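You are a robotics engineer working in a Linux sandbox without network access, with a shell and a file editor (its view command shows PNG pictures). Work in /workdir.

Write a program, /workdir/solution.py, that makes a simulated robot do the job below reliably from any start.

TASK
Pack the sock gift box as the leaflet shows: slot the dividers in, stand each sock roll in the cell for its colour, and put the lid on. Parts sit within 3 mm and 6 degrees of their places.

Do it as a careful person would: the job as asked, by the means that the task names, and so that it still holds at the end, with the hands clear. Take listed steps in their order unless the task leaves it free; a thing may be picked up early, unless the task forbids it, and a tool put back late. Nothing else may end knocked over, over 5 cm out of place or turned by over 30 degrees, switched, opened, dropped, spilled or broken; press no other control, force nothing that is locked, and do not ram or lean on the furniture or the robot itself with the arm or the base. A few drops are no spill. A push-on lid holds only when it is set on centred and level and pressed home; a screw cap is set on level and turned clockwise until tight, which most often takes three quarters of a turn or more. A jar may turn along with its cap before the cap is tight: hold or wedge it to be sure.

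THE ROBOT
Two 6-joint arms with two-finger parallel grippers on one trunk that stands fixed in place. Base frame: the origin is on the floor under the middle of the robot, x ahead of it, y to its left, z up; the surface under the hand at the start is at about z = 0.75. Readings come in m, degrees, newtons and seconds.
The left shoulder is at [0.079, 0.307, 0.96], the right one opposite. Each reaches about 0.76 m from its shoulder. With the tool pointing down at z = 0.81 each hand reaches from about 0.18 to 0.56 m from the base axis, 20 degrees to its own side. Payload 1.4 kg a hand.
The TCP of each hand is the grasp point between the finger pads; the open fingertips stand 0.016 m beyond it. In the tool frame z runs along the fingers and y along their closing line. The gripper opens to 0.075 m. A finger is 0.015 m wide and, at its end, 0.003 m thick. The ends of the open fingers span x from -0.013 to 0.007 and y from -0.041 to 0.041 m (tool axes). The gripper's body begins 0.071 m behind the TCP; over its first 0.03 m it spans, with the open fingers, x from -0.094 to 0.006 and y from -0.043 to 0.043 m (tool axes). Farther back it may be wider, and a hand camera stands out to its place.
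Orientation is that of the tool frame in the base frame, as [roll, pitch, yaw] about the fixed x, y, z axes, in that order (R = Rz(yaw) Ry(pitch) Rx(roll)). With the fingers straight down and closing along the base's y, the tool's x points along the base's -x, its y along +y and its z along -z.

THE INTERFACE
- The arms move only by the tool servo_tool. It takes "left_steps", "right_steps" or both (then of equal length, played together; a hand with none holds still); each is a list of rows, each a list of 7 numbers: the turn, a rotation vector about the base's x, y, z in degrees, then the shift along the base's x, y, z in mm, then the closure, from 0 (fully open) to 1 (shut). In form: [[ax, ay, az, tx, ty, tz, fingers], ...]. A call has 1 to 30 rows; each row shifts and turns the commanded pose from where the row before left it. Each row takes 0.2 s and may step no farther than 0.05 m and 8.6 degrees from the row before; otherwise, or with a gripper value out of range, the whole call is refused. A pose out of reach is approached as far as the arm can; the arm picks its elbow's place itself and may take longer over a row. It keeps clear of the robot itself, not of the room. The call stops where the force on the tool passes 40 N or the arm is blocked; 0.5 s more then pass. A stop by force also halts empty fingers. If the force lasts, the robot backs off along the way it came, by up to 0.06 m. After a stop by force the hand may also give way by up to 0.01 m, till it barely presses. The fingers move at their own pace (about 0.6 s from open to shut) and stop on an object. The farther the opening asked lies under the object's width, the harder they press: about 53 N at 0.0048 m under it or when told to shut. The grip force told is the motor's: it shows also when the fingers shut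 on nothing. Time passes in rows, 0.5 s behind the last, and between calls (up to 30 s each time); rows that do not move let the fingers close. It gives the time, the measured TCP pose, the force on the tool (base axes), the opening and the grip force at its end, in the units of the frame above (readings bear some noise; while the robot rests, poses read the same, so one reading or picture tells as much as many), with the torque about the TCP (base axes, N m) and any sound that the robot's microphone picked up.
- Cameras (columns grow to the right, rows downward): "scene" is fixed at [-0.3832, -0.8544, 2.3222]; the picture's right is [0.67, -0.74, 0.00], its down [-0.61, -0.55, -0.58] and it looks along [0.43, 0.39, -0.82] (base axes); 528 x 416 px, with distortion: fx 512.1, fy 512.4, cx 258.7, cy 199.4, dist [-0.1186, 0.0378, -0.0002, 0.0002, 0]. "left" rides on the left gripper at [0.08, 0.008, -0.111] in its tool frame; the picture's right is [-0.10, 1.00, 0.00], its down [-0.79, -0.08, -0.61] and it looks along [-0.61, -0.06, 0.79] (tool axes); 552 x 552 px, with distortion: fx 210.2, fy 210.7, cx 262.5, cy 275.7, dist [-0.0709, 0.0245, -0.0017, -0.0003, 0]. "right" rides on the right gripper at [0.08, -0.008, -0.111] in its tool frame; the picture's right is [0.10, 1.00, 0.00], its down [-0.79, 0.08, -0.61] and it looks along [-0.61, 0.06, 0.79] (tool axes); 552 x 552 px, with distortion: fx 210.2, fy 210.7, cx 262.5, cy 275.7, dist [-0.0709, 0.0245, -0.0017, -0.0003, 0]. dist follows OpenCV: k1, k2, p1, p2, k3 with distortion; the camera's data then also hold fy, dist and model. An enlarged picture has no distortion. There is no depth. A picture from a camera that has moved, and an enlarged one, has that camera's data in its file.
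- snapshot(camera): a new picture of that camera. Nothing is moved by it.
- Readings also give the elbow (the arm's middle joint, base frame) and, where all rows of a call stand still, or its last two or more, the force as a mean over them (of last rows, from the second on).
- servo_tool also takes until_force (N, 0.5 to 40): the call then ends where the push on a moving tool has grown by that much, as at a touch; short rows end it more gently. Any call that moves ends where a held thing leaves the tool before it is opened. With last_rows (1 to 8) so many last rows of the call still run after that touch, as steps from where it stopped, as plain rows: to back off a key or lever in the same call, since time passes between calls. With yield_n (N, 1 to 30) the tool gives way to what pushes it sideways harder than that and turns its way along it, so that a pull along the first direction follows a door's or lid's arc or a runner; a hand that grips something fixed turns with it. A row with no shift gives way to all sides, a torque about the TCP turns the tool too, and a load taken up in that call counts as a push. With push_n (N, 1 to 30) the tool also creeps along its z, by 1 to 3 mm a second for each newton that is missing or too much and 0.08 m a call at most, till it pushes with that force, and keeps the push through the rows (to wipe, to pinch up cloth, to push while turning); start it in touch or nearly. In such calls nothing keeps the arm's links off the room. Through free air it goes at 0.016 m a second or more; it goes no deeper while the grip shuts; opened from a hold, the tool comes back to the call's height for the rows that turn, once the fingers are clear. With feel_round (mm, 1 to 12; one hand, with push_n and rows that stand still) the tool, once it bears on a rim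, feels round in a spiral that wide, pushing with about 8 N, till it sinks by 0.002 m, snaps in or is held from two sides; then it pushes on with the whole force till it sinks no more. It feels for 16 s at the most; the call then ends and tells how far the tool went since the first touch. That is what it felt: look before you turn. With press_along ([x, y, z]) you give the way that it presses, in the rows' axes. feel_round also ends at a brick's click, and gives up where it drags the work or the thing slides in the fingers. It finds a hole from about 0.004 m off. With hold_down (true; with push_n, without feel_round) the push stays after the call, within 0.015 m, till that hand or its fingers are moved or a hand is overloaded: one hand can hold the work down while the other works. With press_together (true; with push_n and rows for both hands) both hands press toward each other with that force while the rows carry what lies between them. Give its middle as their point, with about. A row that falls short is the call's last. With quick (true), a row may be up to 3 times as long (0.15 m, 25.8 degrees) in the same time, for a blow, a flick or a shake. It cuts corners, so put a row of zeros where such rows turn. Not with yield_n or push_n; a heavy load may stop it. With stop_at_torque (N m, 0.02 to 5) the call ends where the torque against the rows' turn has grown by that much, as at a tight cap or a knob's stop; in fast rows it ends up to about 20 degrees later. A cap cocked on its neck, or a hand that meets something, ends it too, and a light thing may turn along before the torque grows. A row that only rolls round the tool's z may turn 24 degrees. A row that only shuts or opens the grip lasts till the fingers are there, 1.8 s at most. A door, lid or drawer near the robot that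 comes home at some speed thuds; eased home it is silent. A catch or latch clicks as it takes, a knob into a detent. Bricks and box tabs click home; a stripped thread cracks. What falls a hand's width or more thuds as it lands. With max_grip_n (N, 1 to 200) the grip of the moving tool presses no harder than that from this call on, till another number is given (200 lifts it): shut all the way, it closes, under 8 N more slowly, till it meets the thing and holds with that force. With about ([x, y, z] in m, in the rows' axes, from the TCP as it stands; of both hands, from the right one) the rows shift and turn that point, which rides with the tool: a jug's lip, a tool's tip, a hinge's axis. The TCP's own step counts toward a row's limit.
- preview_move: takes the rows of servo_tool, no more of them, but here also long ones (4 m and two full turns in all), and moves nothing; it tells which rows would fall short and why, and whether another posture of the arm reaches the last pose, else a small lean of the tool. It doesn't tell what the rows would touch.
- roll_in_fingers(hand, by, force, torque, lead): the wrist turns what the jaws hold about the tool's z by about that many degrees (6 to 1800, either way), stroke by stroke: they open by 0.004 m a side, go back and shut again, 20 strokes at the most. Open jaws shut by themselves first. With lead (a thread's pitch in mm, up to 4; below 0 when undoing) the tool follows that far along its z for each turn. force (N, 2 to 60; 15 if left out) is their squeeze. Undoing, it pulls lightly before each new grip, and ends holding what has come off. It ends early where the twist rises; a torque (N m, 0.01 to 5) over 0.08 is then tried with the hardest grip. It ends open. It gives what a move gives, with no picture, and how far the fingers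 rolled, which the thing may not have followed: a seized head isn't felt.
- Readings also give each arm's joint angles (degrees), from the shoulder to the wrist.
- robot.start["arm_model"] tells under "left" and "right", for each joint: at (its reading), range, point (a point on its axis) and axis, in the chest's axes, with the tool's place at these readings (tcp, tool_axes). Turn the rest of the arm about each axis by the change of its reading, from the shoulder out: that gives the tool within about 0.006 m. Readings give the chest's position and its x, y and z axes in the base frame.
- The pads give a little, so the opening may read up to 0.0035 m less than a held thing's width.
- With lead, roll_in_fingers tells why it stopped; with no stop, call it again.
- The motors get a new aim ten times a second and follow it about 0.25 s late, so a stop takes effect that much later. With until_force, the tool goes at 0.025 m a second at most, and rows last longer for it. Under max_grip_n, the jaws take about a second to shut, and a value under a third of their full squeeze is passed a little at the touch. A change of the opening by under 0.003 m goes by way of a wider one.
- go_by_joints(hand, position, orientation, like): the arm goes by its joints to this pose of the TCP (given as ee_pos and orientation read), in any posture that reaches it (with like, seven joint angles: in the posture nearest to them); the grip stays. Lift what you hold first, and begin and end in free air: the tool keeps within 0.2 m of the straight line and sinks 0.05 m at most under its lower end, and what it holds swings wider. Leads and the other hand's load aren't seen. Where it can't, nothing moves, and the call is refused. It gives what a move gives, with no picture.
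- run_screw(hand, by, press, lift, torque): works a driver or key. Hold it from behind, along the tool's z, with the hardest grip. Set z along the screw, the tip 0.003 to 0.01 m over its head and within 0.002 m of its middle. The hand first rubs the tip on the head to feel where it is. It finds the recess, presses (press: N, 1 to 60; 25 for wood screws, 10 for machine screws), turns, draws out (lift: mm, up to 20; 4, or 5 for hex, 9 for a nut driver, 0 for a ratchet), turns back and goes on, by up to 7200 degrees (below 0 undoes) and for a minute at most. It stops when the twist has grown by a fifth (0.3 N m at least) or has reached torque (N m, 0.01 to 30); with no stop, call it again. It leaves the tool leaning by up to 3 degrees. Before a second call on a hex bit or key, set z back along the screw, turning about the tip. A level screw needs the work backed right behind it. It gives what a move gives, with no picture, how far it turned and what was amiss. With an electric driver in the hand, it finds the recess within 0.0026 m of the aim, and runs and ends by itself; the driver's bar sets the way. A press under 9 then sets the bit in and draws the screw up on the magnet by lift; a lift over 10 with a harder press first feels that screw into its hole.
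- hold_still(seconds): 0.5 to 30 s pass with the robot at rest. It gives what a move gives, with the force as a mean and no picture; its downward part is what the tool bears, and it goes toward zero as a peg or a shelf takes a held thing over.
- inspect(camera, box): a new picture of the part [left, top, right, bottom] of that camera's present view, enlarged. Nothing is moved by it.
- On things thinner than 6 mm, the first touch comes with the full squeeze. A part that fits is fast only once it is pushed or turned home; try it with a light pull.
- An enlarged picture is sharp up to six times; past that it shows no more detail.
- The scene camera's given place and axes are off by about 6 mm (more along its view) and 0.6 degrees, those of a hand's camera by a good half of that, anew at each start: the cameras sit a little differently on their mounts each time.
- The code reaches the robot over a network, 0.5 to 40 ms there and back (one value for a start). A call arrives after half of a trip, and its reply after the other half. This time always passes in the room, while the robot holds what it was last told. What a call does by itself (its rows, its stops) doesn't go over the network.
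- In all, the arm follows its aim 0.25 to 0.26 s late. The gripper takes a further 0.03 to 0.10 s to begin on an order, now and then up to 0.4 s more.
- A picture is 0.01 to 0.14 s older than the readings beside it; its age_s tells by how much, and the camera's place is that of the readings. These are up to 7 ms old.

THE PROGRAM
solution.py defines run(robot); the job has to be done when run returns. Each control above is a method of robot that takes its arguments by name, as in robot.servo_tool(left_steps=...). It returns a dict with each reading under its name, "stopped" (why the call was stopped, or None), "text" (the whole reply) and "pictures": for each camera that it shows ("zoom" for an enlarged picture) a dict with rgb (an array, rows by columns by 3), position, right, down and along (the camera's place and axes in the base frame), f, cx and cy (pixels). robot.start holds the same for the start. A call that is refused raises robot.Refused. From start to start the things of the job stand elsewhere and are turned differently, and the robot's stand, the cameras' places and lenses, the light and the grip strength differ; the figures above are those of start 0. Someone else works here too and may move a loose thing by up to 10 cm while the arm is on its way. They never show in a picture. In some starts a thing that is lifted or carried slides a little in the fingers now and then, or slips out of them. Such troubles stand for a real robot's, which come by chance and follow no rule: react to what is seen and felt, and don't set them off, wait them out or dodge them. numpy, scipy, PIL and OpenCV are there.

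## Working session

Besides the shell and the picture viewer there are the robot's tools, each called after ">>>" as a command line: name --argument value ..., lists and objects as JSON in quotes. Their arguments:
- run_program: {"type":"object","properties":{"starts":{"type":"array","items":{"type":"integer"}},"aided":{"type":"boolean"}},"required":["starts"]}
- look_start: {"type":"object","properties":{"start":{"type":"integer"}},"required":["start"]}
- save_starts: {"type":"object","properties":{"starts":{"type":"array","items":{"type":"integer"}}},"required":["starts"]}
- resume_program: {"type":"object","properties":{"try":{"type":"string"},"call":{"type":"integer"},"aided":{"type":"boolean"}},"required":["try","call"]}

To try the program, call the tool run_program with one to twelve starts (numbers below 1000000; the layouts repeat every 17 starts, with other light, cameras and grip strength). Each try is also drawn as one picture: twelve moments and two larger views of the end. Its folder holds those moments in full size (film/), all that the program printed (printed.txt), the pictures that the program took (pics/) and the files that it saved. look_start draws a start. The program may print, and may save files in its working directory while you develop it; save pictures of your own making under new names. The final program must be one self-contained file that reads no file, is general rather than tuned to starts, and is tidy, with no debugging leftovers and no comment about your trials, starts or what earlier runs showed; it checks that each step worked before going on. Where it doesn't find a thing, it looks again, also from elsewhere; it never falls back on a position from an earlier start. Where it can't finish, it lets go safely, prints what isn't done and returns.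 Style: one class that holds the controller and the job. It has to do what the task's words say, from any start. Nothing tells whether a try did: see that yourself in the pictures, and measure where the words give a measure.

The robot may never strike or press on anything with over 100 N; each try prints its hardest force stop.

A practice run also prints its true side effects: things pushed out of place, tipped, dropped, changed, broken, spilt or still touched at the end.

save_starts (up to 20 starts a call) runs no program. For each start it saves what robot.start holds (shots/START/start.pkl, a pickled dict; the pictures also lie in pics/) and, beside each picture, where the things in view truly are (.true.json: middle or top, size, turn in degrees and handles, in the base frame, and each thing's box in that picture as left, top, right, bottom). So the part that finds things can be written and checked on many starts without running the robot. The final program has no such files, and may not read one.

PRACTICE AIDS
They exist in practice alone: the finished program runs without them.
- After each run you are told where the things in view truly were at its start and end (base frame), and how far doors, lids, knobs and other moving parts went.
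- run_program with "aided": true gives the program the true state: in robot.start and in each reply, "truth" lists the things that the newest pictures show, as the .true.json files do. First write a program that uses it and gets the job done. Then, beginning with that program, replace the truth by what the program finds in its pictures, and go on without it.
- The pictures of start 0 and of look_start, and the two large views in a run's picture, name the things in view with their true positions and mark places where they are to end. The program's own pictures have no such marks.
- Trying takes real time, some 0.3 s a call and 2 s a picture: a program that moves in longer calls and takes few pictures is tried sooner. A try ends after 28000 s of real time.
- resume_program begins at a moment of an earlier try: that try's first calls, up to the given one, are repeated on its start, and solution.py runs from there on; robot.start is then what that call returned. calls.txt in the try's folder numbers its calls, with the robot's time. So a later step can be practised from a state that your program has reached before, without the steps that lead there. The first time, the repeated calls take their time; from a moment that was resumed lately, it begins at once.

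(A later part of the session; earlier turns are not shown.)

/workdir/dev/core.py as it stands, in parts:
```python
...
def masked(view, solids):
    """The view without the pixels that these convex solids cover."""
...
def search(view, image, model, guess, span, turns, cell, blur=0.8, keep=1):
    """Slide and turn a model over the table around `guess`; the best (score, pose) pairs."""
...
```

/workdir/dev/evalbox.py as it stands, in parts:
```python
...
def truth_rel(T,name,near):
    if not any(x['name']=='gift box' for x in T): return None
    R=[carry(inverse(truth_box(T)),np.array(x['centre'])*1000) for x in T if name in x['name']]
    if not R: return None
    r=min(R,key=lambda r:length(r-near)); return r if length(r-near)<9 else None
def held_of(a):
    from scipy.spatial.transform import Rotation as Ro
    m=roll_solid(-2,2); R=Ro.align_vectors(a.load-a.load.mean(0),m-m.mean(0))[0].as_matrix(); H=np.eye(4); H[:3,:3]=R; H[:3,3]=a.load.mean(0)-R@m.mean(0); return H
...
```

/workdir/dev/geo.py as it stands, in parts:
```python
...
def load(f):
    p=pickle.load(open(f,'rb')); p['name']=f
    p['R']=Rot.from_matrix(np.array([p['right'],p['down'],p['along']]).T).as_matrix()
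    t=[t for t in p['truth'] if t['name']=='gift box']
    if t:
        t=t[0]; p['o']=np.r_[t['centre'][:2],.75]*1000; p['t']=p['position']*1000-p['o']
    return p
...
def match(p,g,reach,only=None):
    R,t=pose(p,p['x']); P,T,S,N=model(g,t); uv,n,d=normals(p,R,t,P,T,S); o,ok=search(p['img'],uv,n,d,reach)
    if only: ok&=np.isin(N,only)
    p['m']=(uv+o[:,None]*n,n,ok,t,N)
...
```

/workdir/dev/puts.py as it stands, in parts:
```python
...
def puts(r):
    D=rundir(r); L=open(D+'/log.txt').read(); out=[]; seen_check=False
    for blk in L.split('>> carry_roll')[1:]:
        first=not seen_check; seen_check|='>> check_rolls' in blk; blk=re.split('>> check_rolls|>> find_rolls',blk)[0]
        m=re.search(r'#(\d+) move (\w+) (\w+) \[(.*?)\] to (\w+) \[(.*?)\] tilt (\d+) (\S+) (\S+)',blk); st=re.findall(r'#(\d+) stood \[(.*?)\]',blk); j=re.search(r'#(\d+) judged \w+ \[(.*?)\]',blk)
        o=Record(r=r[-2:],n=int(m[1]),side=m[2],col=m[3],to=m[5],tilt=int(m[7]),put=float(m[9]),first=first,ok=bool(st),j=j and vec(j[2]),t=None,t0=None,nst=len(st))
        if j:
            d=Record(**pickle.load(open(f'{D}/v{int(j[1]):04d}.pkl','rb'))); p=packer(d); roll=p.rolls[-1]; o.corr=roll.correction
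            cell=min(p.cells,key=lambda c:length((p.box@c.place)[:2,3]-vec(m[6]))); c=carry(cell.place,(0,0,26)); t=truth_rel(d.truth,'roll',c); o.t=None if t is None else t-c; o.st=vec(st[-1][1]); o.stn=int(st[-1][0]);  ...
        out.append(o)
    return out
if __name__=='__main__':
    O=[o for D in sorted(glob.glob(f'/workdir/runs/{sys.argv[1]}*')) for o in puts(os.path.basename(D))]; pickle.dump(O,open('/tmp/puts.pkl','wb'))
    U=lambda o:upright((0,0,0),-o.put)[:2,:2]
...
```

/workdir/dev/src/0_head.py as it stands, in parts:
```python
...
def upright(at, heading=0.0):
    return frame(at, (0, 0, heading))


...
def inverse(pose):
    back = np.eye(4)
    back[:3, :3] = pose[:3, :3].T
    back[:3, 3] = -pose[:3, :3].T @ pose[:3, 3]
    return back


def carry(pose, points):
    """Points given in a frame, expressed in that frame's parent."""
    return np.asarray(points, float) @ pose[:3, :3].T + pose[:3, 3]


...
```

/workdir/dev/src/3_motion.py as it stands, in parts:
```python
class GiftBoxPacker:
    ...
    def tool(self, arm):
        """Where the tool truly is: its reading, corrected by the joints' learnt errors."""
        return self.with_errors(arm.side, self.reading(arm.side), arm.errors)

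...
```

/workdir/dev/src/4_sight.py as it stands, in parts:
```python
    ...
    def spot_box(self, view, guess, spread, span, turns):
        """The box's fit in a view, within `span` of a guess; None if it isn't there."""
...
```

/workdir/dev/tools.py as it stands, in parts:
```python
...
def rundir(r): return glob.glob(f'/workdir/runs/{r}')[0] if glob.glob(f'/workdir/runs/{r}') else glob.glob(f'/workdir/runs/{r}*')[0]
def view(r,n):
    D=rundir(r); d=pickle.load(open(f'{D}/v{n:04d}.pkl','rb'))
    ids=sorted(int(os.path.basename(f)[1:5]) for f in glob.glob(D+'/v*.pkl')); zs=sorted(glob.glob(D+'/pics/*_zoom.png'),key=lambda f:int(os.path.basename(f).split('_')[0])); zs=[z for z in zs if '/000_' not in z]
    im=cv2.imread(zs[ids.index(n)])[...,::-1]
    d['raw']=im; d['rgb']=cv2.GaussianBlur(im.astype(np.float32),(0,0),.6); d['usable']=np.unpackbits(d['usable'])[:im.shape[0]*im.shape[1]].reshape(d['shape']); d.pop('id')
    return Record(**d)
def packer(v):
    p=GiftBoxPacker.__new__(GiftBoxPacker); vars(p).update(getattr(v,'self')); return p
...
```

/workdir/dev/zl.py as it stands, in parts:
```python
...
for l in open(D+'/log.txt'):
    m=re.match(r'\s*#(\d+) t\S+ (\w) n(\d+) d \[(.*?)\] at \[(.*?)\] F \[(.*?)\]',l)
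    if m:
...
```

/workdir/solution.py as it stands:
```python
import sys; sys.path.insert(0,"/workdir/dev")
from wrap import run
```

```bash
cd /workdir/dev; cat > t.py <<'EOF'
from tools import *
import re
O=pickle.load(open('/tmp/puts.pkl','rb'))
for r,n in (('45',362),('42',463),('37',607),('40',916),('47',446),('46',471),('47',329)):
    o=[o for o in O if (o.r,o.n)==(r,n)][0]; print(r,n,o.side,o.tilt,round(o.put),'corr',o.corr,'t',o.t[:2]); s=''
    for l in open(rundir('017_start'+r)+'/log.txt'):
        m=re.match(r'\s*#(\d+)',l)
        if m and o.stn-6<=int(m[1])<=o.stn+3:
            if ' at [' in l: s+='\n   '+re.sub(r'\s+',' ',re.search(r'd \[.*?\] at \[.*?\]',l)[0])+' '+re.search(r'op \S+',l)[0]
            elif 'TRUE' in l: s+=' '+' '.join(re.findall(o.col+r' \[.*?\] y\S+ t[\d.]+|gift box \[.*?\]',l)).replace(', ',',')
            elif ' box ' in l or 'stood' in l: s+=' '+re.sub(r'\s+',' ',l.split(' ',1)[1])[:22]
    if n in(362,607,916,446): print(s[1:])
EOF
python3 t.py
```

```text
45 362 right 22 15 corr [ 0.48 -1.07] t [ 0.   -4.12]
   d [ 0.4 0.3 -12. ] at [ 488.3 -181.4 844. ] op 40.5 blue [487,-180,814] y143 t0
   d [ 0.8 0.1 -12. ] at [ 490.4 -179.5 833.7] op 40.5 blue [490,-179,803] y143 t0
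   d [ -0.8 -1.4 -11.3] at [ 489. -181. 821.8] op 40.5 blue [489,-179,791] y143 t0 box [-0.2 0. -0.3 0.2 
   d [ 0.4 -0.3 -8. ] at [ 488.7 -182.7 813.2] op 40.5 blue [488,-181,783] y143 t1
   d [ 0.6 1. -2.4] at [ 489.6 -182.3 810.8] op 40.5 blue [489,-181,780] y143 t1
   d [-0.1 0.7 0. ] at [ 489.5 -181.8 810.8] op 40.5 blue [489,-181,780] y143 t0 stood [-0. 0.4 -1. 0.1
   d [-1.2 -0.5 0.6] at [ 489.5 -181.8 810.9] op 40.5
   d [0. 0. 0.] at [ 489.5 -181.8 810.9] op 49.5
   d [ 0. 0. 49.1] at [ 487.3 -182.2 853.8] op 49.5
42 463 right 22 51 corr [-0.62  1.19] t [-3.25 -1.37]
37 607 left 36 -40 corr [-2.  2.] t [-4.4  2.7]
box [ 0.5 -0.7 0.5 0.1
   d [-0.2 0. -8. ] at [485.4 -60.9 813.6] op 40.5 grey [487,-65,786] y80 t0
   d [ 1.1 -0.6 -5.3] at [487.7 -63.4 808.4] op 40.5 grey [490,-67,781] y80 t1
   d [-0.8 1.4 -0.1] at [488.2 -62.2 807.6] op 40.5 grey [489,-67,780] y80 t1
   d [-1.2 0.4 0.7] at [487.7 -62.3 807.7] op 40.5
   d [-0.8 0.5 0.6] at [485.1 -60.6 807.9] op 40.5 grey [486,-64,780] y80 t0
   d [ 1.3 -0.9 0.5] at [485.3 -61. 807.9] op 40.5 grey [487,-65,780] y80 t0 stood [ 1.4 -0.7 -0.5 
   d [-1.5 0.4 -0.5] at [485.2 -61.1 807.9] op 40.5
   d [0. 0. 0.] at [485.5 -60.6 807. ] op 49.4 grey [486,-65,780] y80 t0
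   d [ 0. 0. 48.1] at [483.8 -59. 848.9] op 49.4
40 916 left 27 -46 corr [-1.77  2.  ] t [-0.75  4.12]
box [ 0.4 -0.2 -0.1 0.
   d [ -0.7 -0.7 -12. ] at [429.8 -80.7 847.1] op 40.7 red [432,-79,816] y23 t1
   d [ -0.3 0.8 -12. ] at [429.6 -79.7 835.5] op 40.7 red [432,-79,804] y23 t1
   d [ -0.1 -0. -11.8] at [429.2 -79. 822.2] op 40.7 red [432,-78,791] y23 t0 box [-1.1 -0.3 0.3 -0.
   d [-0.7 -0.8 -8. ] at [429.5 -80. 815.6] op 40.7 red [433,-78,784] y23 t1
   d [-0.9 -0.1 -2.6] at [428.6 -79.9 813.2] op 40.7 red [432,-78,782] y23 t1 stood [-0.2 -0.2 -1.2 
   d [2.7 0.7 2.4] at [429.1 -79.1 812.8] op 40.7
   d [0. 0. 0.] at [429.2 -78.9 812.6] op 48.7 red [432,-77,780] y23 t0
   d [ 0. 0. 48.4] at [429.1 -79. 855.3] op 48.7
47 446 right 22 50 corr [-2.  2.] t [-3.25  2.63]
   d [ 0.6 0.9 -12. ] at [ 540.6 -167.8 859.6] op 40.0 green [542,-171,825] y-51 t1
   d [ -0.8 -0. -12. ] at [ 540.5 -167.2 847.8] op 40.0 green [541,-170,813] y-51 t0
   d [ -0.7 -0.5 -12. ] at [ 539.4 -167.4 835. ] op 40.0 green [540,-171,801] y-51 t0
   d [ 0.3 -0.3 -8.2] at [ 539.6 -167.9 826.9] op 40.0 green [540,-171,793] y-51 t0 box [-0.5 -0.5 -0.4 0.
   d [-0.2 -0.4 -8. ] at [ 539.5 -168. 818.4] op 40.0 green [540,-171,784] y-51 t0
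   d [-0. -0.3 -3.1] at [ 539.2 -168.5 814.6] op 40.0 green [540,-170,780] y-51 t0 stood [ 0.3 0.1 -0.3 -
   d [ 0.7 -1.2 -1.3] at [ 539.2 -168.5 814.4] op 40.0
   d [0. 0. 0.] at [ 539.1 -168.4 814.4] op 49.2 green [539,-170,780] y-51 t0
   d [ 0. 0. 48.8] at [ 536.5 -169.3 854.2] op 49.2
46 471 right 22 41 corr [0. 0.] t [ 1.26 -3.46]
47 329 left 52 -52 corr [0. 0.] t [3.   0.88]
```

```bash
cd /workdir/dev; cat > t.py <<'EOF'
from tools import *
from evalbox import *
from multiprocessing import Pool
O=[o for o in pickle.load(open('/tmp/puts.pkl','rb')) if o.t is not None]
def one(o):
    r='017_start'+o.r; ids=[int(os.path.basename(f)[1:5]) for f in glob.glob(rundir(r)+'/v*.pkl')]; m=max(i for i in ids if i<o.stn)
    v=view(r,m); p=packer(v); a=p.arms[v.side]; v=masked(v,[carry(p.tool(a),a.load)]); f=p.spot_box(v,p.box,(8,8,4,1.5,1.5,3),12,(-2,0,2))
    if f is None: return None
    c=carry(inverse(f.pose)@p.tool(a),a.load.mean(0)); t=truth_rel(v.truth,'roll',c)
    if t is None: return None
    o.est=c-t; o.cnt=f.count; o.doubt=f.doubt; o.level=carry(inverse(held_of(a)),(7,0,16)); return o
O=[o for o in Pool(2).map(one,O) if o]; pickle.dump(O,open('/tmp/puts2.pkl','wb'))
U=lambda o:upright((0,0,0),-o.put)[:2,:2]
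for side in ('left','right'):
    F=[o for o in O if o.side==side]; e=np.array([U(o)@(o.t[:2]-o.corr) for o in F]); s=np.array([U(o)@o.est[:2] for o in F]); st=np.array([U(o)@o.st[:2] for o in F])
    print(side,len(F),'put',e.mean(0),e.std(0),'est',s.mean(0),s.std(0),'z',np.mean([o.est[2] for o in F]),np.std([o.est[2] for o in F]),'stood',st.std(0),'rest',(e+s+st).mean(0),(e+s+st).std(0))
G={}
for o in O: G.setdefault((o.r,o.side),[]).append(o)
for k,F in G.items():
    if len(F)>3: s=np.array([np.r_[U(o)@o.est[:2],o.est[2]] for o in F]); print(k,len(F),s.mean(0),s.std(0))
EOF
python3 t.py
```

```text
left 138 put [-0.13  0.15] [0.99 0.99] est [-0.02  0.03] [0.65 0.5 ] z 0.12810648000137706 0.7989568011305901 stood [0.51 0.29] rest [-0.14  0.18] [0.76 1.04]
right 121 put [ 0.01 -0.36] [1.29 0.99] est [-0.09  0.37] [0.72 0.55] z -0.11244803195533795 1.061862647069553 stood [0.42 0.27] rest [-0.04  0.04] [1.   0.98]
('34', 'right') 5 [-0.35 -0.1   0.11] [0.5  0.46 0.44]
('34', 'left') 6 [ 0.67 -0.08  0.48] [0.76 0.53 0.39]
('35', 'right') 9 [0.14 0.09 0.13] [0.67 0.47 0.25]
('35', 'left') 45 [-0.26  0.09  0.02] [0.64 0.48 1.16]
('37', 'left') 14 [0.41 0.19 0.15] [0.36 0.49 0.53]
('39', 'left') 9 [-0.23  0.19  0.21] [0.49 0.38 0.54]
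('40', 'right') 15 [-0.08 -0.06 -0.65] [0.58 0.53 0.82]
('40', 'left') 11 [ 0.43 -0.27  0.16] [0.7  0.39 0.41]
('42', 'right') 16 [ 0.34  0.36 -0.48] [0.66 0.5  1.1 ]
('42', 'left') 8 [ 0.26 -0.11  0.01] [0.4  0.56 0.69]
('43', 'right') 4 [ 0.35  0.68 -0.18] [0.39 0.63 0.23]
('43', 'left') 8 [ 0.04 -0.26  0.41] [0.78 0.66 0.55]
('45', 'left') 9 [-0.    0.36  0.32] [0.49 0.46 0.6 ]
('45', 'right') 6 [0.65 0.44 0.02] [0.72 0.47 0.9 ]
('46', 'right') 10 [ 0.3   0.76 -0.73] [0.72 0.62 0.6 ]
('46', 'left') 11 [-0.4   0.09 -0.14] [0.39 0.29 0.37]
('47', 'right') 7 [ 0.6   0.21 -0.9 ] [0.37 0.15 1.77]
('47', 'left') 7 [ 0.14 -0.33  0.17] [0.58 0.42 0.44]
('48', 'left') 10 [-0.3   0.07  0.22] [0.35 0.4  0.48]
('48', 'right') 46 [-0.62  0.56  0.32] [0.38 0.46 1.04]
```

```bash
cd /workdir; ls; ls dev dev/src; wc -l dev/src/*; cat dev/build.sh; cat dev/wrap.py
```

```text
dev
pics
runs
shots
solution.py
start0
dev:
__pycache__
a.png
b.png
base.py
build.sh
bundle.pkl
bundle.py
core.py
e.py
ed.py
evalbox.py
fr.py
fr2.py
geo.pkl
geo.py
kin.py
lg
lidgeo.py
m_left0.png
m_left1.png
m_right0.png
m_right1.png
m_scene0.png
m_scene1.png
mont.py
plansim.py
puts.py
reach.py
rollgeo.py
rollposes.pkl
sc.py
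src
summ.py
t.py
t2.py
tools.py
wrap.py
zl.py

dev/src:
0_head.py
1_models.py
2_picture.py
2a_divsight.py
2b_rollsight.py
3_motion.py
4_sight.py
5_div.py
6_rolls.py
7_lid.py
9_run.py
  183 dev/src/0_head.py
  139 dev/src/1_models.py
  147 dev/src/2_picture.py
   77 dev/src/2a_divsight.py
   68 dev/src/2b_rollsight.py
  225 dev/src/3_motion.py
  223 dev/src/4_sight.py
  156 dev/src/5_div.py
  247 dev/src/6_rolls.py
  143 dev/src/7_lid.py
   42 dev/src/9_run.py
 1650 total
cd /workdir/dev; cat $(LC_ALL=C ls src/*.py) > core.py; python3 -m pyflakes core.py 2>/dev/null; python3 -c "import core"
printf 'import sys; sys.path.insert(0,"/workdir/dev")\nfrom wrap import run\n' > ../solution.py; date
"""dev wrapper: logs to log.txt, saves every view (v###.pkl) and the packer's state (s###.pkl) for resume"""
import sys, pickle, traceback, os, numpy as np, cv2, time, types
import core
from core import *
np.set_printoptions(precision=1,suppress=True,linewidth=200)
LOG=None
def log(*a):
    print(*map(fmt,a),file=LOG,flush=True)
def fmt(x): return str(round(float(x),2)) if isinstance(x,(float,np.floating)) else '('+' '.join(map(fmt,x))+')' if isinstance(x,tuple) else str(x)
def short(t): return f"{t['name'].replace(' sock roll','').replace(' divider','')} {[round(c*1000) for c in t['centre']]} y{t['yaw']:.0f} t{t['tilt']}"
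class Spy:
    def __init__(s,robot): s.r=robot; s.start=robot.start; s.Refused=robot.Refused; s.n=0; s.seen=set(); s.truth=None; s.clock=0
    def __getattr__(s,name):
        def call(**kw):
            r=getattr(s.r,name)(**kw); s.n+=1
            if name=='servo_tool':
                h='left' if 'left_steps' in kw else 'right'; s.clock=r['clock']; rows=np.array(kw[h+'_steps'])
                known=('left_','right_','chest','clock','left joints','right joints')
                extra=[l for l in r['text'].split('\n') if not l.startswith(known)]
                log(f'  #{s.n} t{r["clock"]} {h[0]} n{len(rows)} d',rows[:,3:6].sum(0),'at',np.array(r[h+'_ee_pos'])*1000,'F',r[h+'_force'],'op',r[h+'_opening']*1000,'g',r[h+'_grip_force'],*(['STOP',r['stopped']] if r['stopped'] else []),*(['TEXT']+extra if extra else []))
            if r.get('truth'):
                s.truth=r['truth']; new=[short(t) for t in r['truth'] if short(t) not in s.seen]; s.seen|=set(new)
                if new: log(f'  #{s.n} TRUE','; '.join(new))
            return r
        return call
_fit=core.fit; FITS=[]
def fit2(view,image,model,prior,spread,*a,**k):
    r=_fit(view,image,model,prior,spread,*a,**k)
    if hasattr(view,'id'):
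        px,_,vis=trace(view,r.pose,model(eye_in(view,r.pose)))
        with open(f'v{view.id:04d}.fits','ab') as f: pickle.dump((getattr(model,'func',model).__name__,px[vis].astype(np.float32),r.support,r.count),f)
    return r
core.fit=fit2
class Dev(core.GiftBoxPacker):
    def note(s,*a): log(f'#{s.robot.n}',*a)
    def look(s,arm,*a,**k):
        v=super().look(arm,*a,**k); v.id=s.robot.n
        d={**vars(v),'rgb':None,'usable':np.packbits(v.usable),'shape':v.usable.shape,'truth':s.robot.truth,'by':sys._getframe(1).f_code.co_name,'side':arm and arm.side,'self':s.snap()}
        pickle.dump(d,open(f'v{v.id:04d}.pkl','wb')); log(f'  #{v.id} look',d['by'],d['side'],'f',round(v.focal)); return v
    def snap(s): return {k:({a:b for a,b in v.items() if a not in('pictures','text','arm_model')} if k=='state' else v) for k,v in vars(s).items() if k!='robot'}
def traced(name):
    def f(s,*a,**k):
        log(f'#{s.robot.n} >>',name,*[getattr(x,'side',None) or getattr(x,'colour',None) or (x if np.isscalar(x) else '.') for x in a])
        pickle.dump(s.snap(),open(f's{s.robot.n:04d}.pkl','wb'))
        return getattr(core.GiftBoxPacker,name)(s,*a,**k)
    return f
for n in dir(core.GiftBoxPacker):
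    if n.split('_')[0] in("carry","seat","push","slot",'find','take','insert','calibrate','fill','put','close','press','check','rescue','reseat','stand'): setattr(Dev,n,traced(n))
def run(robot,body=None,state=None):
    global LOG
    LOG=open('log.txt','w'); t=time.time(); spy=Spy(robot)
    if state:
        d=os.path.dirname(state); spy.start={**pickle.load(open(d+'/start.pkl','rb')),**{k:v for k,v in robot.start.items() if k!='pictures'}}
    pickle.dump(spy.start,open('start.pkl','wb'))
    p=Dev(spy)
    if state: vars(p).update(pickle.load(open(state,'rb')))
    try: (body or Dev.run)(p)
    except Exception: log(traceback.format_exc()); print(traceback.format_exc()[-300:])
    log('END',spy.n,'calls',spy.clock,'s; real',round(time.time()-t))
```

```bash
cd /workdir/dev/src; cat 0_head.py 1_models.py 2_picture.py
```

```text
"""Pack the sock gift box: five dividers, twelve sock rolls, the lid.

The arms' readings are several millimetres and degrees off, so every grasp and
every placement is steered by the hand cameras: edge models of the parts are
fitted to enlarged pictures, and the hand is corrected until the part is where
it belongs. Lengths are in mm, angles in degrees, poses are 4 x 4 matrices.
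"""
from functools import cache, partial
from itertools import islice, product
from types import SimpleNamespace as Record

import cv2
import numpy as np
from scipy.ndimage import map_coordinates, maximum_filter
from scipy.spatial.transform import Rotation

TABLE, TRAY = 750.0, 754.0
JAW = 75.0                      # widest opening
FINGERTIP = 16.0                # reach of the fingers beyond the TCP
CARRY = 135.0                   # height of the TCP at which a load clears everything
CAMERA = (84.0, 8.0, -115.0)    # middle of the left camera's housing, in the tool's frame
PLATFORM = (162.0, 437.0, 858.0)  # front, side and top of the robot's own plate
JOINT_LOW = np.array([-148, -88, 14, -88, -88, -118])
JOINT_HIGH = np.array([148, 118, 175, 88, 88, 118])
JOINT_GIVE = np.degrees(1e-3 / np.array([80, 80, 80, 10, 10, 10]))  # per N mm

# The kit. A part's frame is at the middle of its foot, z up. The box and the
# lid have x along their short side; a divider has x along its length.
PITCH = 51.0
FLOOR, SHOULDER, LINER, RIM = 4.0, 22.0, 40.0, 42.0
BOX_INNER, BOX_RIM, BOX_OUTER = (76.6, 102.1), (82.5, 108.0), (86.5, 112.0)
BEVEL = (2.0, 3.0)              # width and height of the slope on the rim's outside
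LONG, SHORT, DIVIDER_HEIGHT, CHAMFER = 209.0, 158.0, 36.0, 2.3
ROLL_RADIUS, ROLL_HEIGHT = 21.0, 52.0
BAND_RADIUS, BAND = 20.7, (18.95, 33.05)
ROLL_GRIP = 39.0                # lowest level of the fingers on a roll: just over the rim
SPIRAL_START, SPIRAL_PITCH = 1.9, 4.4  # the dark line on a roll's top
LID_HEIGHT, LID_FRAME, BOW_RADIUS, BOW_TOP = 40.0, 14.0, 24.0, 66.0

# The leaflet: rows from the far side to the near one, cells from left to right.
PATTERN = (("pink", "yellow", "green", "red"),
           ("blue", "grey", "grey", "blue"),
           ("red", "green", "yellow", "pink"))
# Each colour as log(red / green) and log(blue / green).
COLOURS = {"pink": (0.45, 0.1), "yellow": (0.2, -0.97), "green": (-0.53, -0.48),
           "red": (0.93, -0.06), "blue": (-0.4, 0.4), "grey": (0.0, 0.0)}

TILTS = np.array([0, 6, 12, 17, 22, 27, 32, 36, 40, 44, 48, 52, 56, 59, 62, 64, 66, 67])
# Where to aim, beside a part's place, at one attempt after another to insert it.
PROBES = ((0, 0), (0, 0), (2, 0), (-2, 0), (0, 1.5), (0, -1.5), (4, 0), (-4, 0),
          (2, 2), (-2, -2), (2, -2), (-2, 2))


# ---------------------------------------------------------------- geometry

def frame(at=(0, 0, 0), turn=(0, 0, 0)):
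    """The pose with this position and this rotation vector."""
    pose = np.eye(4)
    pose[:3, :3] = cv2.Rodrigues(np.radians(np.asarray(turn, float)))[0]
    pose[:3, 3] = at
    return pose


def upright(at, heading=0.0):
    return frame(at, (0, 0, heading))


def hand_frame(at, heading, tilt):
    """Jaws level, fingers leaning by `tilt` from straight down toward `heading`."""
    return upright(at, heading) @ frame(turn=(0, 180 - tilt, 0))


def top_grip(tilt, level):
    """The tool's pose on an upright round part, with the fingertips down to `level`."""
    pose = hand_frame((0, 0, 0), 0, tilt)
    pad, corner = carry(pose, [(2 + min(tilt, 45) / 9, 0, FINGERTIP), (7, 0, FINGERTIP)])
    return frame((-pad[0], 0, level - corner[2])) @ pose


def inverse(pose):
    back = np.eye(4)
    back[:3, :3] = pose[:3, :3].T
    back[:3, 3] = -pose[:3, :3].T @ pose[:3, 3]
    return back


def carry(pose, points):
    """Points given in a frame, expressed in that frame's parent."""
    return np.asarray(points, float) @ pose[:3, :3].T + pose[:3, 3]


def difference(start, end):
    """Shift and rotation vector, in the parent's axes, from one pose to another."""
    turn = Rotation.from_matrix(end[:3, :3] @ start[:3, :3].T).as_rotvec(degrees=True)
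    return np.r_[end[:3, 3] - start[:3, 3], turn]


def moved(pose, change):
    """The pose after a shift and a turn about its own origin, in the parent's axes."""
    result = frame(pose[:3, 3] + change[:3], change[3:])
    result[:3, :3] = result[:3, :3] @ pose[:3, :3]
    return result


def raised(pose, height):
    return frame((0, 0, height)) @ pose


def offset(reference, pose):
    """Shift and rotation vector of a pose in the axes of a reference pose."""
    return difference(np.eye(4), inverse(reference) @ pose)


def heading_of(pose):
    return float(np.degrees(np.arctan2(-pose[0, 1], pose[1, 1])))


def facing(pose, heading):
    """The pose, turned about its own z axis to a heading."""
    return pose @ upright((0, 0, 0), heading - heading_of(pose))


def lean_of(pose):
    return float(np.degrees(np.arccos(np.clip(pose[2, 2], -1, 1))))


def length(vector):
    return np.linalg.norm(vector, axis=-1)


def block(half, low, high):
    """The corners of an upright block."""
    return np.array(list(product((-half[0], half[0]), (-half[1], half[1]), (low, high))), float)


# -------------------------------------------------------------- kinematics

def arm_base(side):
    return np.array([60.0, 300.0 if side == "left" else -300.0, 960.0])


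def bearing(side, at):
    """The direction in which a point lies from an arm's base."""
    return float(np.degrees(np.arctan2(at[1] - arm_base(side)[1], at[0] - arm_base(side)[0])))


def tool_pose(side, joints):
    swing, shoulder, elbow, pitch, yaw, roll = joints
    return (upright(arm_base(side), swing) @ frame((20, 0, 0), (0, shoulder, 0))
            @ frame((0, 0, 264), (0, elbow - 90, 0)) @ frame((245, 0, 60), (0, pitch, 0))
            @ upright((74, 0, 0), yaw) @ frame(turn=(roll, 0, 0))
            @ frame((166, 0, -44), (0, 90, 0)))


def joint_angles(side, pose):
    """Inverse of tool_pose. Out of reach, the elbow's angle comes out under its limit."""
    wrist = carry(pose, (-44, 0, -166)) - arm_base(side)
    swing = np.arctan2(wrist[1], wrist[0])
    axes = upright((0, 0, 0), -np.degrees(swing))[:3, :3] @ pose[:3, :3]
    dip = np.arctan2(-axes[2, 2], axes[0, 2])
    out = np.hypot(wrist[0], wrist[1]) - 20 - 74 * np.cos(dip)
    up = wrist[2] + 74 * np.sin(dip)
    upper, fore, crank = 264.0, np.hypot(245, 60), np.arctan2(60, 245)
    cosine = (out ** 2 + up ** 2 - upper ** 2 - fore ** 2) / (2 * upper * fore)
    bend = np.arccos(max(cosine, -1)) if cosine <= 1 else -np.arccosh(cosine)
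    shoulder = np.arctan2(out, up) - np.arctan2(fore * np.sin(bend), upper + fore * np.cos(bend))
    elbow = bend + crank
    return np.degrees([swing, shoulder, elbow, dip + np.pi / 2 - shoulder - elbow,
                       np.arcsin(np.clip(axes[1, 2], -1, 1)), np.arctan2(axes[1, 0], axes[1, 1])])


def stretch_left(side, pose):
    """How much farther than to this pose an arm can stretch; below 0 if it can't get there."""
    bend = joint_angles(side, pose)[2] - JOINT_LOW[2]
    return 0.0196 * bend * abs(bend)


def drawn_in(side, pose, spare):
    """The pose, drawn toward the arm's base until the arm has this much stretch left."""
    outward = carry(pose, (-44, 0, -166)) - arm_base(side)
    return frame(outward / length(outward) * min(stretch_left(side, pose) - spare, 0)) @ pose


# ------------------------------------------------------------- edge models
# A model gives, for an eye at a place in the part's frame, one row per edge
# point: the point, the edge's direction, and the side that is the brighter.

def edge(start, end, bright, count):
    points = np.linspace(start, end, count)
    along = np.subtract(end, start) / length(np.subtract(end, start))
    return np.hstack([points, np.tile(np.r_[along, bright], (count, 1))])


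def on_wall(axis, sign, out, along, up):
    """A vector given from one of a rectangle's four sides."""
    return (sign * out, along, up) if axis == 0 else (along, sign * out, up)


def grid_lines(count):
    return (np.arange(count) - (count - 1) / 2) * PITCH


def finger_edges(_eye, opening):
    rows = []
    for s in (-1, 1):
        y = s * opening / 2
        rows += [edge((7, y + s * 2.8, 12), (7, y + s * 6.8, -10), (0, s, 0), 12),
                 edge((7, y + s * 8.8, -16), (7, y + s * 15.5, -32), (0, s, 0), 8),
                 edge((-5, y - s * 0.45, 12), (-30, y + s * 0.85, -12), (0, -s, 0), 10),
                 edge((7, y + s * 0.8, 14), (7, y + s * 1.6, 14), (1, 0, 1), 3)]
    return np.vstack(rows)


def slant_on(axis, sign, eye):
    """How far outside one of the box's walls the eye is, for each mm of its height."""
    return (sign * eye[axis] - BOX_RIM[axis]) / max(eye[2] - LINER, 1)


def box_outline(eye):
    """Where the box's white ends: at the rim's top, at its bevel, or at the blue base."""
    rows = []
    for axis, sign in product((0, 1), (-1, 1)):
        at, slant = partial(on_wall, axis, sign), slant_on(axis, sign, eye)
        inset, drop = (BEVEL[0], 0) if slant < -BEVEL[0] / BEVEL[1] else (0, BEVEL[1])
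        out, half, z = BOX_RIM[axis] - inset, BOX_RIM[1 - axis] - 4, SHOULDER if slant > 0.12 else RIM - drop
        rows.append(edge(at(out, -half, z), at(out, half, z), at(-1, 0, 0), 28))
    return np.vstack(rows)


def box_edges(eye, dividers=()):
    """Outline, rim, liner and grooves, and the tops of the dividers that are in."""
    rows = [box_outline(eye)]
    for axis, sign in product((0, 1), (-1, 1)):
        at, slant = partial(on_wall, axis, sign), slant_on(axis, sign, eye)
        out, half, inner = BOX_RIM[axis], BOX_RIM[1 - axis] - 4, BOX_INNER[axis]
        if slant > 0.12:
            rows.append(edge(at(out, -half, RIM - BEVEL[1]), at(out, half, RIM - BEVEL[1]), at(-1, 0, 0), 20))
        elif slant < -0.12:
            rows += [edge(at(inner, m - 18, LINER), at(inner, m + 18, LINER), at(1, 0, 0), 4)
                     for m in grid_lines(4 - axis)]
            for m, s in product(grid_lines(3 - axis), (-1, 1)):
                if (axis, m) not in dividers:
                    rows.append(edge(at(inner, m + s * 1.9, 28), at(inner, m + s * 1.9, 35),
                                     at(0, s, 0), 2))
    for axis, place in dividers:
        s = 1 if eye[1 - axis] > place else -1
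        at = partial(on_wall, 1 - axis, 1)
        rows += [edge(at(place + s * 1.5, m - 16, LINER), at(place + s * 1.5, m + 16, LINER),
                      at(-s, 0, 0), 4) for m in grid_lines(3 + axis)]
    return np.vstack(rows)


def divider_spans(size):
    """The stretches of a divider's top; a long one's is broken by three slots."""
    cuts = [m + s * 1.9 for m in grid_lines(3) for s in (-1, 1)] if size == LONG else []
    return np.reshape([-size / 2, *cuts, size / 2], (-1, 2))


def divider_ends(eye, size):
    """Where those stretches end: at the foot of their chamfers, if these face the eye."""
    rows = []
    for span in divider_spans(size):
        for x, s in zip(span, (1, -1)):
            faces = eye[2] - DIVIDER_HEIGHT > s * (eye[0] - x)
            x, z = (x, DIVIDER_HEIGHT - CHAMFER) if faces else (x + s * CHAMFER, DIVIDER_HEIGHT)
            rows.append(edge((x, -0.5, z), (x, 0.5, z), (s, 0, 0), 3))
    return np.vstack(rows)


def divider_sides(_eye, size):
    return np.vstack([edge((a + 5, s * 1.5, DIVIDER_HEIGHT), (b - 5, s * 1.5, DIVIDER_HEIGHT), (0, -s, 0),
                           int((b - a) / 6)) for a, b in divider_spans(size) for s in (-1, 1)])


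def divider_edges(eye, size):
    """The bright top face of a divider."""
    return np.vstack([divider_ends(eye, size), divider_sides(eye, size)])


def round_about(angles):
    """Outward and onward unit vectors at these angles (in radians) round the z axis."""
    outward = np.c_[np.cos(angles), np.sin(angles), 0 * angles]
    return outward, np.cross((0, 0, 1), outward)


def spiral_edges(_eye):
    turns = np.sqrt(np.linspace(0.3, 13.5, 50)) - 0.44
    radius = SPIRAL_START + SPIRAL_PITCH * turns[:, None]
    outward, onward = round_about(2 * np.pi * turns)
    onward += outward * SPIRAL_PITCH / (2 * np.pi * radius)
    return np.vstack([np.c_[outward * (radius + s * 0.48) + (0, 0, ROLL_HEIGHT + 0.2), onward, s * outward]
                      for s in (-1, 1)])


def band_edges(eye):
    """The borders of a roll's paper band, on the side that faces the eye."""
    half = np.arccos(ROLL_RADIUS / max(length(eye[:2]), 1.2 * ROLL_RADIUS)) - 0.12
    outward, onward = round_about(np.arctan2(eye[1], eye[0]) + np.linspace(-half, half, 30))
    return np.vstack([np.c_[outward * BAND_RADIUS + (0, 0, z), onward, np.tile((0, 0, s), (30, 1))]
                      for z, s in zip(BAND, (1, -1))])


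def roll_edges(eye):
    return np.vstack([spiral_edges(eye), band_edges(eye)])


def roll_solid(low=0.0, pad=0.0):
    outward, _ = round_about(np.radians(np.arange(0, 360, 20)))
    return np.vstack([outward * (ROLL_RADIUS + pad) + (0, 0, z) for z in (low, ROLL_HEIGHT + pad)])


def lid_edges(_eye):
    """Both borders of the blue frame on the lid's top."""
    rows = []
    for axis, sign, s, inset in product((0, 1), (-1, 1), (-1, 1), (0, LID_FRAME)):
        at = partial(on_wall, axis, sign)
        out, half = BOX_OUTER[axis] - inset, BOX_OUTER[1 - axis] - inset - 4
        rows.append(edge(at(out, s * 12, LID_HEIGHT), at(out, s * half, LID_HEIGHT),
                         at(1 if inset else -1, 0, 0), 8))
    return np.vstack(rows)


# ---------------------------------------------------------------- pictures

def project(view, points):
    seen = carry(inverse(view.pose), points)
    return view.focal * seen[..., :2] / np.maximum(seen[..., 2:], 5.0) + view.centre


def eye_in(view, pose):
    return carry(inverse(pose), view.pose[:3, 3])


def masked(view, solids):
    """The view without the pixels that these convex solids cover."""
    usable = view.usable.copy()
    for corners in solids:
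        if carry(inverse(view.pose), corners)[:, 2].max() > 15:
            pixels = np.clip(project(view, corners), -9000, 9000).astype(np.int32)
            cv2.fillConvexPoly(usable, cv2.convexHull(pixels), 0)
    return Record(**{**vars(view), "usable": usable})


def sample(image, pixels, order=1):
    return map_coordinates(image, [pixels[..., 1], pixels[..., 0]], order=order, mode="nearest")


def whiteness(view):
    return view.rgb.min(axis=2)


def blueness(view):
    return 3 * (view.rgb[..., 2] - view.rgb[..., 0]).clip(0)


def white_on_blue(view):
    return whiteness(view) - blueness(view) / 3


def trace(view, pose, edges):
    """A model's pixels, their normals toward the bright side, and which of them are in sight."""
    pixels = project(view, carry(pose, edges[:, :3]))
    along = project(view, carry(pose, edges[:, :3] + 0.1 * edges[:, 3:6])) - pixels
    bright = project(view, carry(pose, edges[:, :3] + 0.1 * edges[:, 6:9])) - pixels
    normal = along[:, ::-1] * (-1, 1) / (length(along)[:, None] + 1e-12)
    normal *= np.sign((bright * normal).sum(axis=1))[:, None]
    return pixels, normal, sample(view.usable, pixels, order=0) > 0


def nearest_steps(image, pixels, normal, reach):
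    """Where the image rises along each normal, and whether it clearly does."""
    steps = np.arange(-reach - 1, reach + 1.01, 0.5)
    line = pixels[:, None] + steps[:, None] * normal[:, None]
    beside = (normal[:, ::-1] * (-1.2, 1.2))[:, None]
    profile = sum(sample(image, line + k * beside) for k in (-1, 0, 1)) / 3
    slope = profile[:, 2:] - profile[:, :-2]
    before, here, after = slope[:, :-2], slope[:, 1:-1], slope[:, 2:]
    steps = steps[2:-2]
    merit = here * (here >= before) * (here > after) * np.exp(-(steps / reach) ** 2)
    best = np.arange(len(pixels)), merit.argmax(axis=1)
    curve = np.minimum(before[best] - 2 * here[best] + after[best], -1e-6)
    shift = steps[best[1]] + np.clip(0.25 * (before[best] - after[best]) / curve, -0.5, 0.5)
    return pixels + shift[:, None] * normal, merit[best] > 3.5


def fit(view, image, model, prior, spread, reaches=(6, 4, 3, 2), start=None):
    """Fit a part's pose to the picture's edges.

    `spread` tells how far the pose may be from `prior`, as shifts and turns in
    the part's own axes. The result tells what share of the edges in sight were
    found (support), how many (count), and the pose's remaining doubt.
    """
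    pose = prior if start is None else start
    stiffness = np.diag(1.0 / np.square(spread))
    for reach in reaches:
        edges = model(eye_in(view, pose))
        pixels, normal, visible = trace(view, pose, edges)
        if visible.sum() < 8:
            return Record(pose=pose, support=0.0, count=0, doubt=np.array(spread, float))
        points, normal = edges[visible, :3], normal[visible]
        target, found = nearest_steps(image, pixels[visible], normal, reach)
        scale = max(0.6, reach / 4)
        for _ in range(4):
            relative = inverse(view.pose) @ pose
            seen = carry(relative, points)
            flat = seen[:, :2] / seen[:, 2:]
            miss = ((target - view.focal * flat - view.centre) * normal).sum(axis=1)
            pull = np.c_[normal, -(flat * normal).sum(axis=1)] * view.focal / seen[:, 2:]
            pull = pull @ relative[:3, :3]
            slopes = np.c_[pull, np.radians(np.cross(points, pull))]
            weighted = slopes.T * found / (2 * (scale ** 2 + miss ** 2))
            firmness = weighted @ slopes + stiffness
            step = np.linalg.solve(firmness, weighted @ miss - stiffness @ offset(prior, pose))
            pose = pose @ frame(step[:3], step[3:])
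    hits = found & (np.abs(miss) < max(1.0, reach / 2))
    return Record(pose=pose, support=hits.mean(), count=int(hits.sum()),
                  doubt=np.sqrt(np.diag(np.linalg.inv(firmness))))


def weight_of(found):
    return found.count * found.support


def plan_view(view, image, centre, half, cell):
    """The picture as a map of the level plane through `centre`: rows along x, columns along y."""
    x, y = (np.arange(-n, n + 1) * cell for n in half)
    points = np.stack([*np.meshgrid(x, y, indexing="ij"), np.zeros((len(x), len(y)))], axis=-1)
    pixels = project(view, points + centre).astype(np.float32)
    return (cv2.remap(image, pixels, None, cv2.INTER_LINEAR, borderMode=cv2.BORDER_REPLICATE),
            cv2.remap(view.usable, pixels, None, cv2.INTER_NEAREST))


def search(view, image, model, guess, span, turns, cell, blur=0.8, keep=1):
    """Slide and turn a model over the table around `guess`; the best (score, pose) pairs."""
    eye = view.pose[:3, 3]
    level = carry(guess, model(eye_in(view, guess))[:, :3])[:, 2].max()

    def flatten(points):
        return (eye + (points - eye) * ((level - eye[2]) / (points[:, 2:] - eye[2])))[:, :2]

    templates = []
    for turn in turns:
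        pose = moved(guess, np.array([0, 0, 0, 0, 0, turn], float))
        edges = model(eye_in(view, pose))
        spots, along, bright = (flatten(carry(pose, edges[:, :3] + 0.1 * d))
                                for d in (0, edges[:, 3:6], edges[:, 6:9]))
        normal = (along - spots)[:, ::-1] * (-1, 1) / (length(along - spots)[:, None] + 1e-12)
        normal *= np.sign(((bright - spots) * normal).sum(axis=1))[:, None]
        templates.append((pose, np.rint((spots - guess[:2, 3]) / cell).astype(int), normal))
    border = max(np.abs(spots).max() for _, spots, _ in templates)
    nx, ny = np.ceil(np.broadcast_to(span, 2) / cell).astype(int)
    flat, usable = plan_view(view, image, np.r_[guess[:2, 3], level], (nx + border, ny + border), cell)
    slope = np.array(np.gradient(cv2.GaussianBlur(flat, (0, 0), blur)))
    slope *= usable / (np.hypot(*slope) + 6 / blur)
    best = np.full((2 * nx + 1, 2 * ny + 1), -1.0, np.float32)
    which = np.zeros(best.shape, int)
    for k, (_, spots, normal) in enumerate(templates):
        score = np.zeros_like(best)
        for (i, j), (a, b) in zip(spots + border, (normal / len(normal)).tolist()):
            window = slope[:, i:i + 2 * nx + 1, j:j + 2 * ny + 1]
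            score += a * window[0] + b * window[1]
        which[score > best] = k
        best = np.maximum(best, score)
    peaks = np.argwhere(best == maximum_filter(best, size=int(24 / cell)))
    peaks = peaks[np.argsort(-best[tuple(peaks.T)])[:keep]]
    return [(float(best[i, j]), frame(((i - nx) * cell, (j - ny) * cell, 0)) @ templates[which[i, j]][0])
            for i, j in peaks]
```

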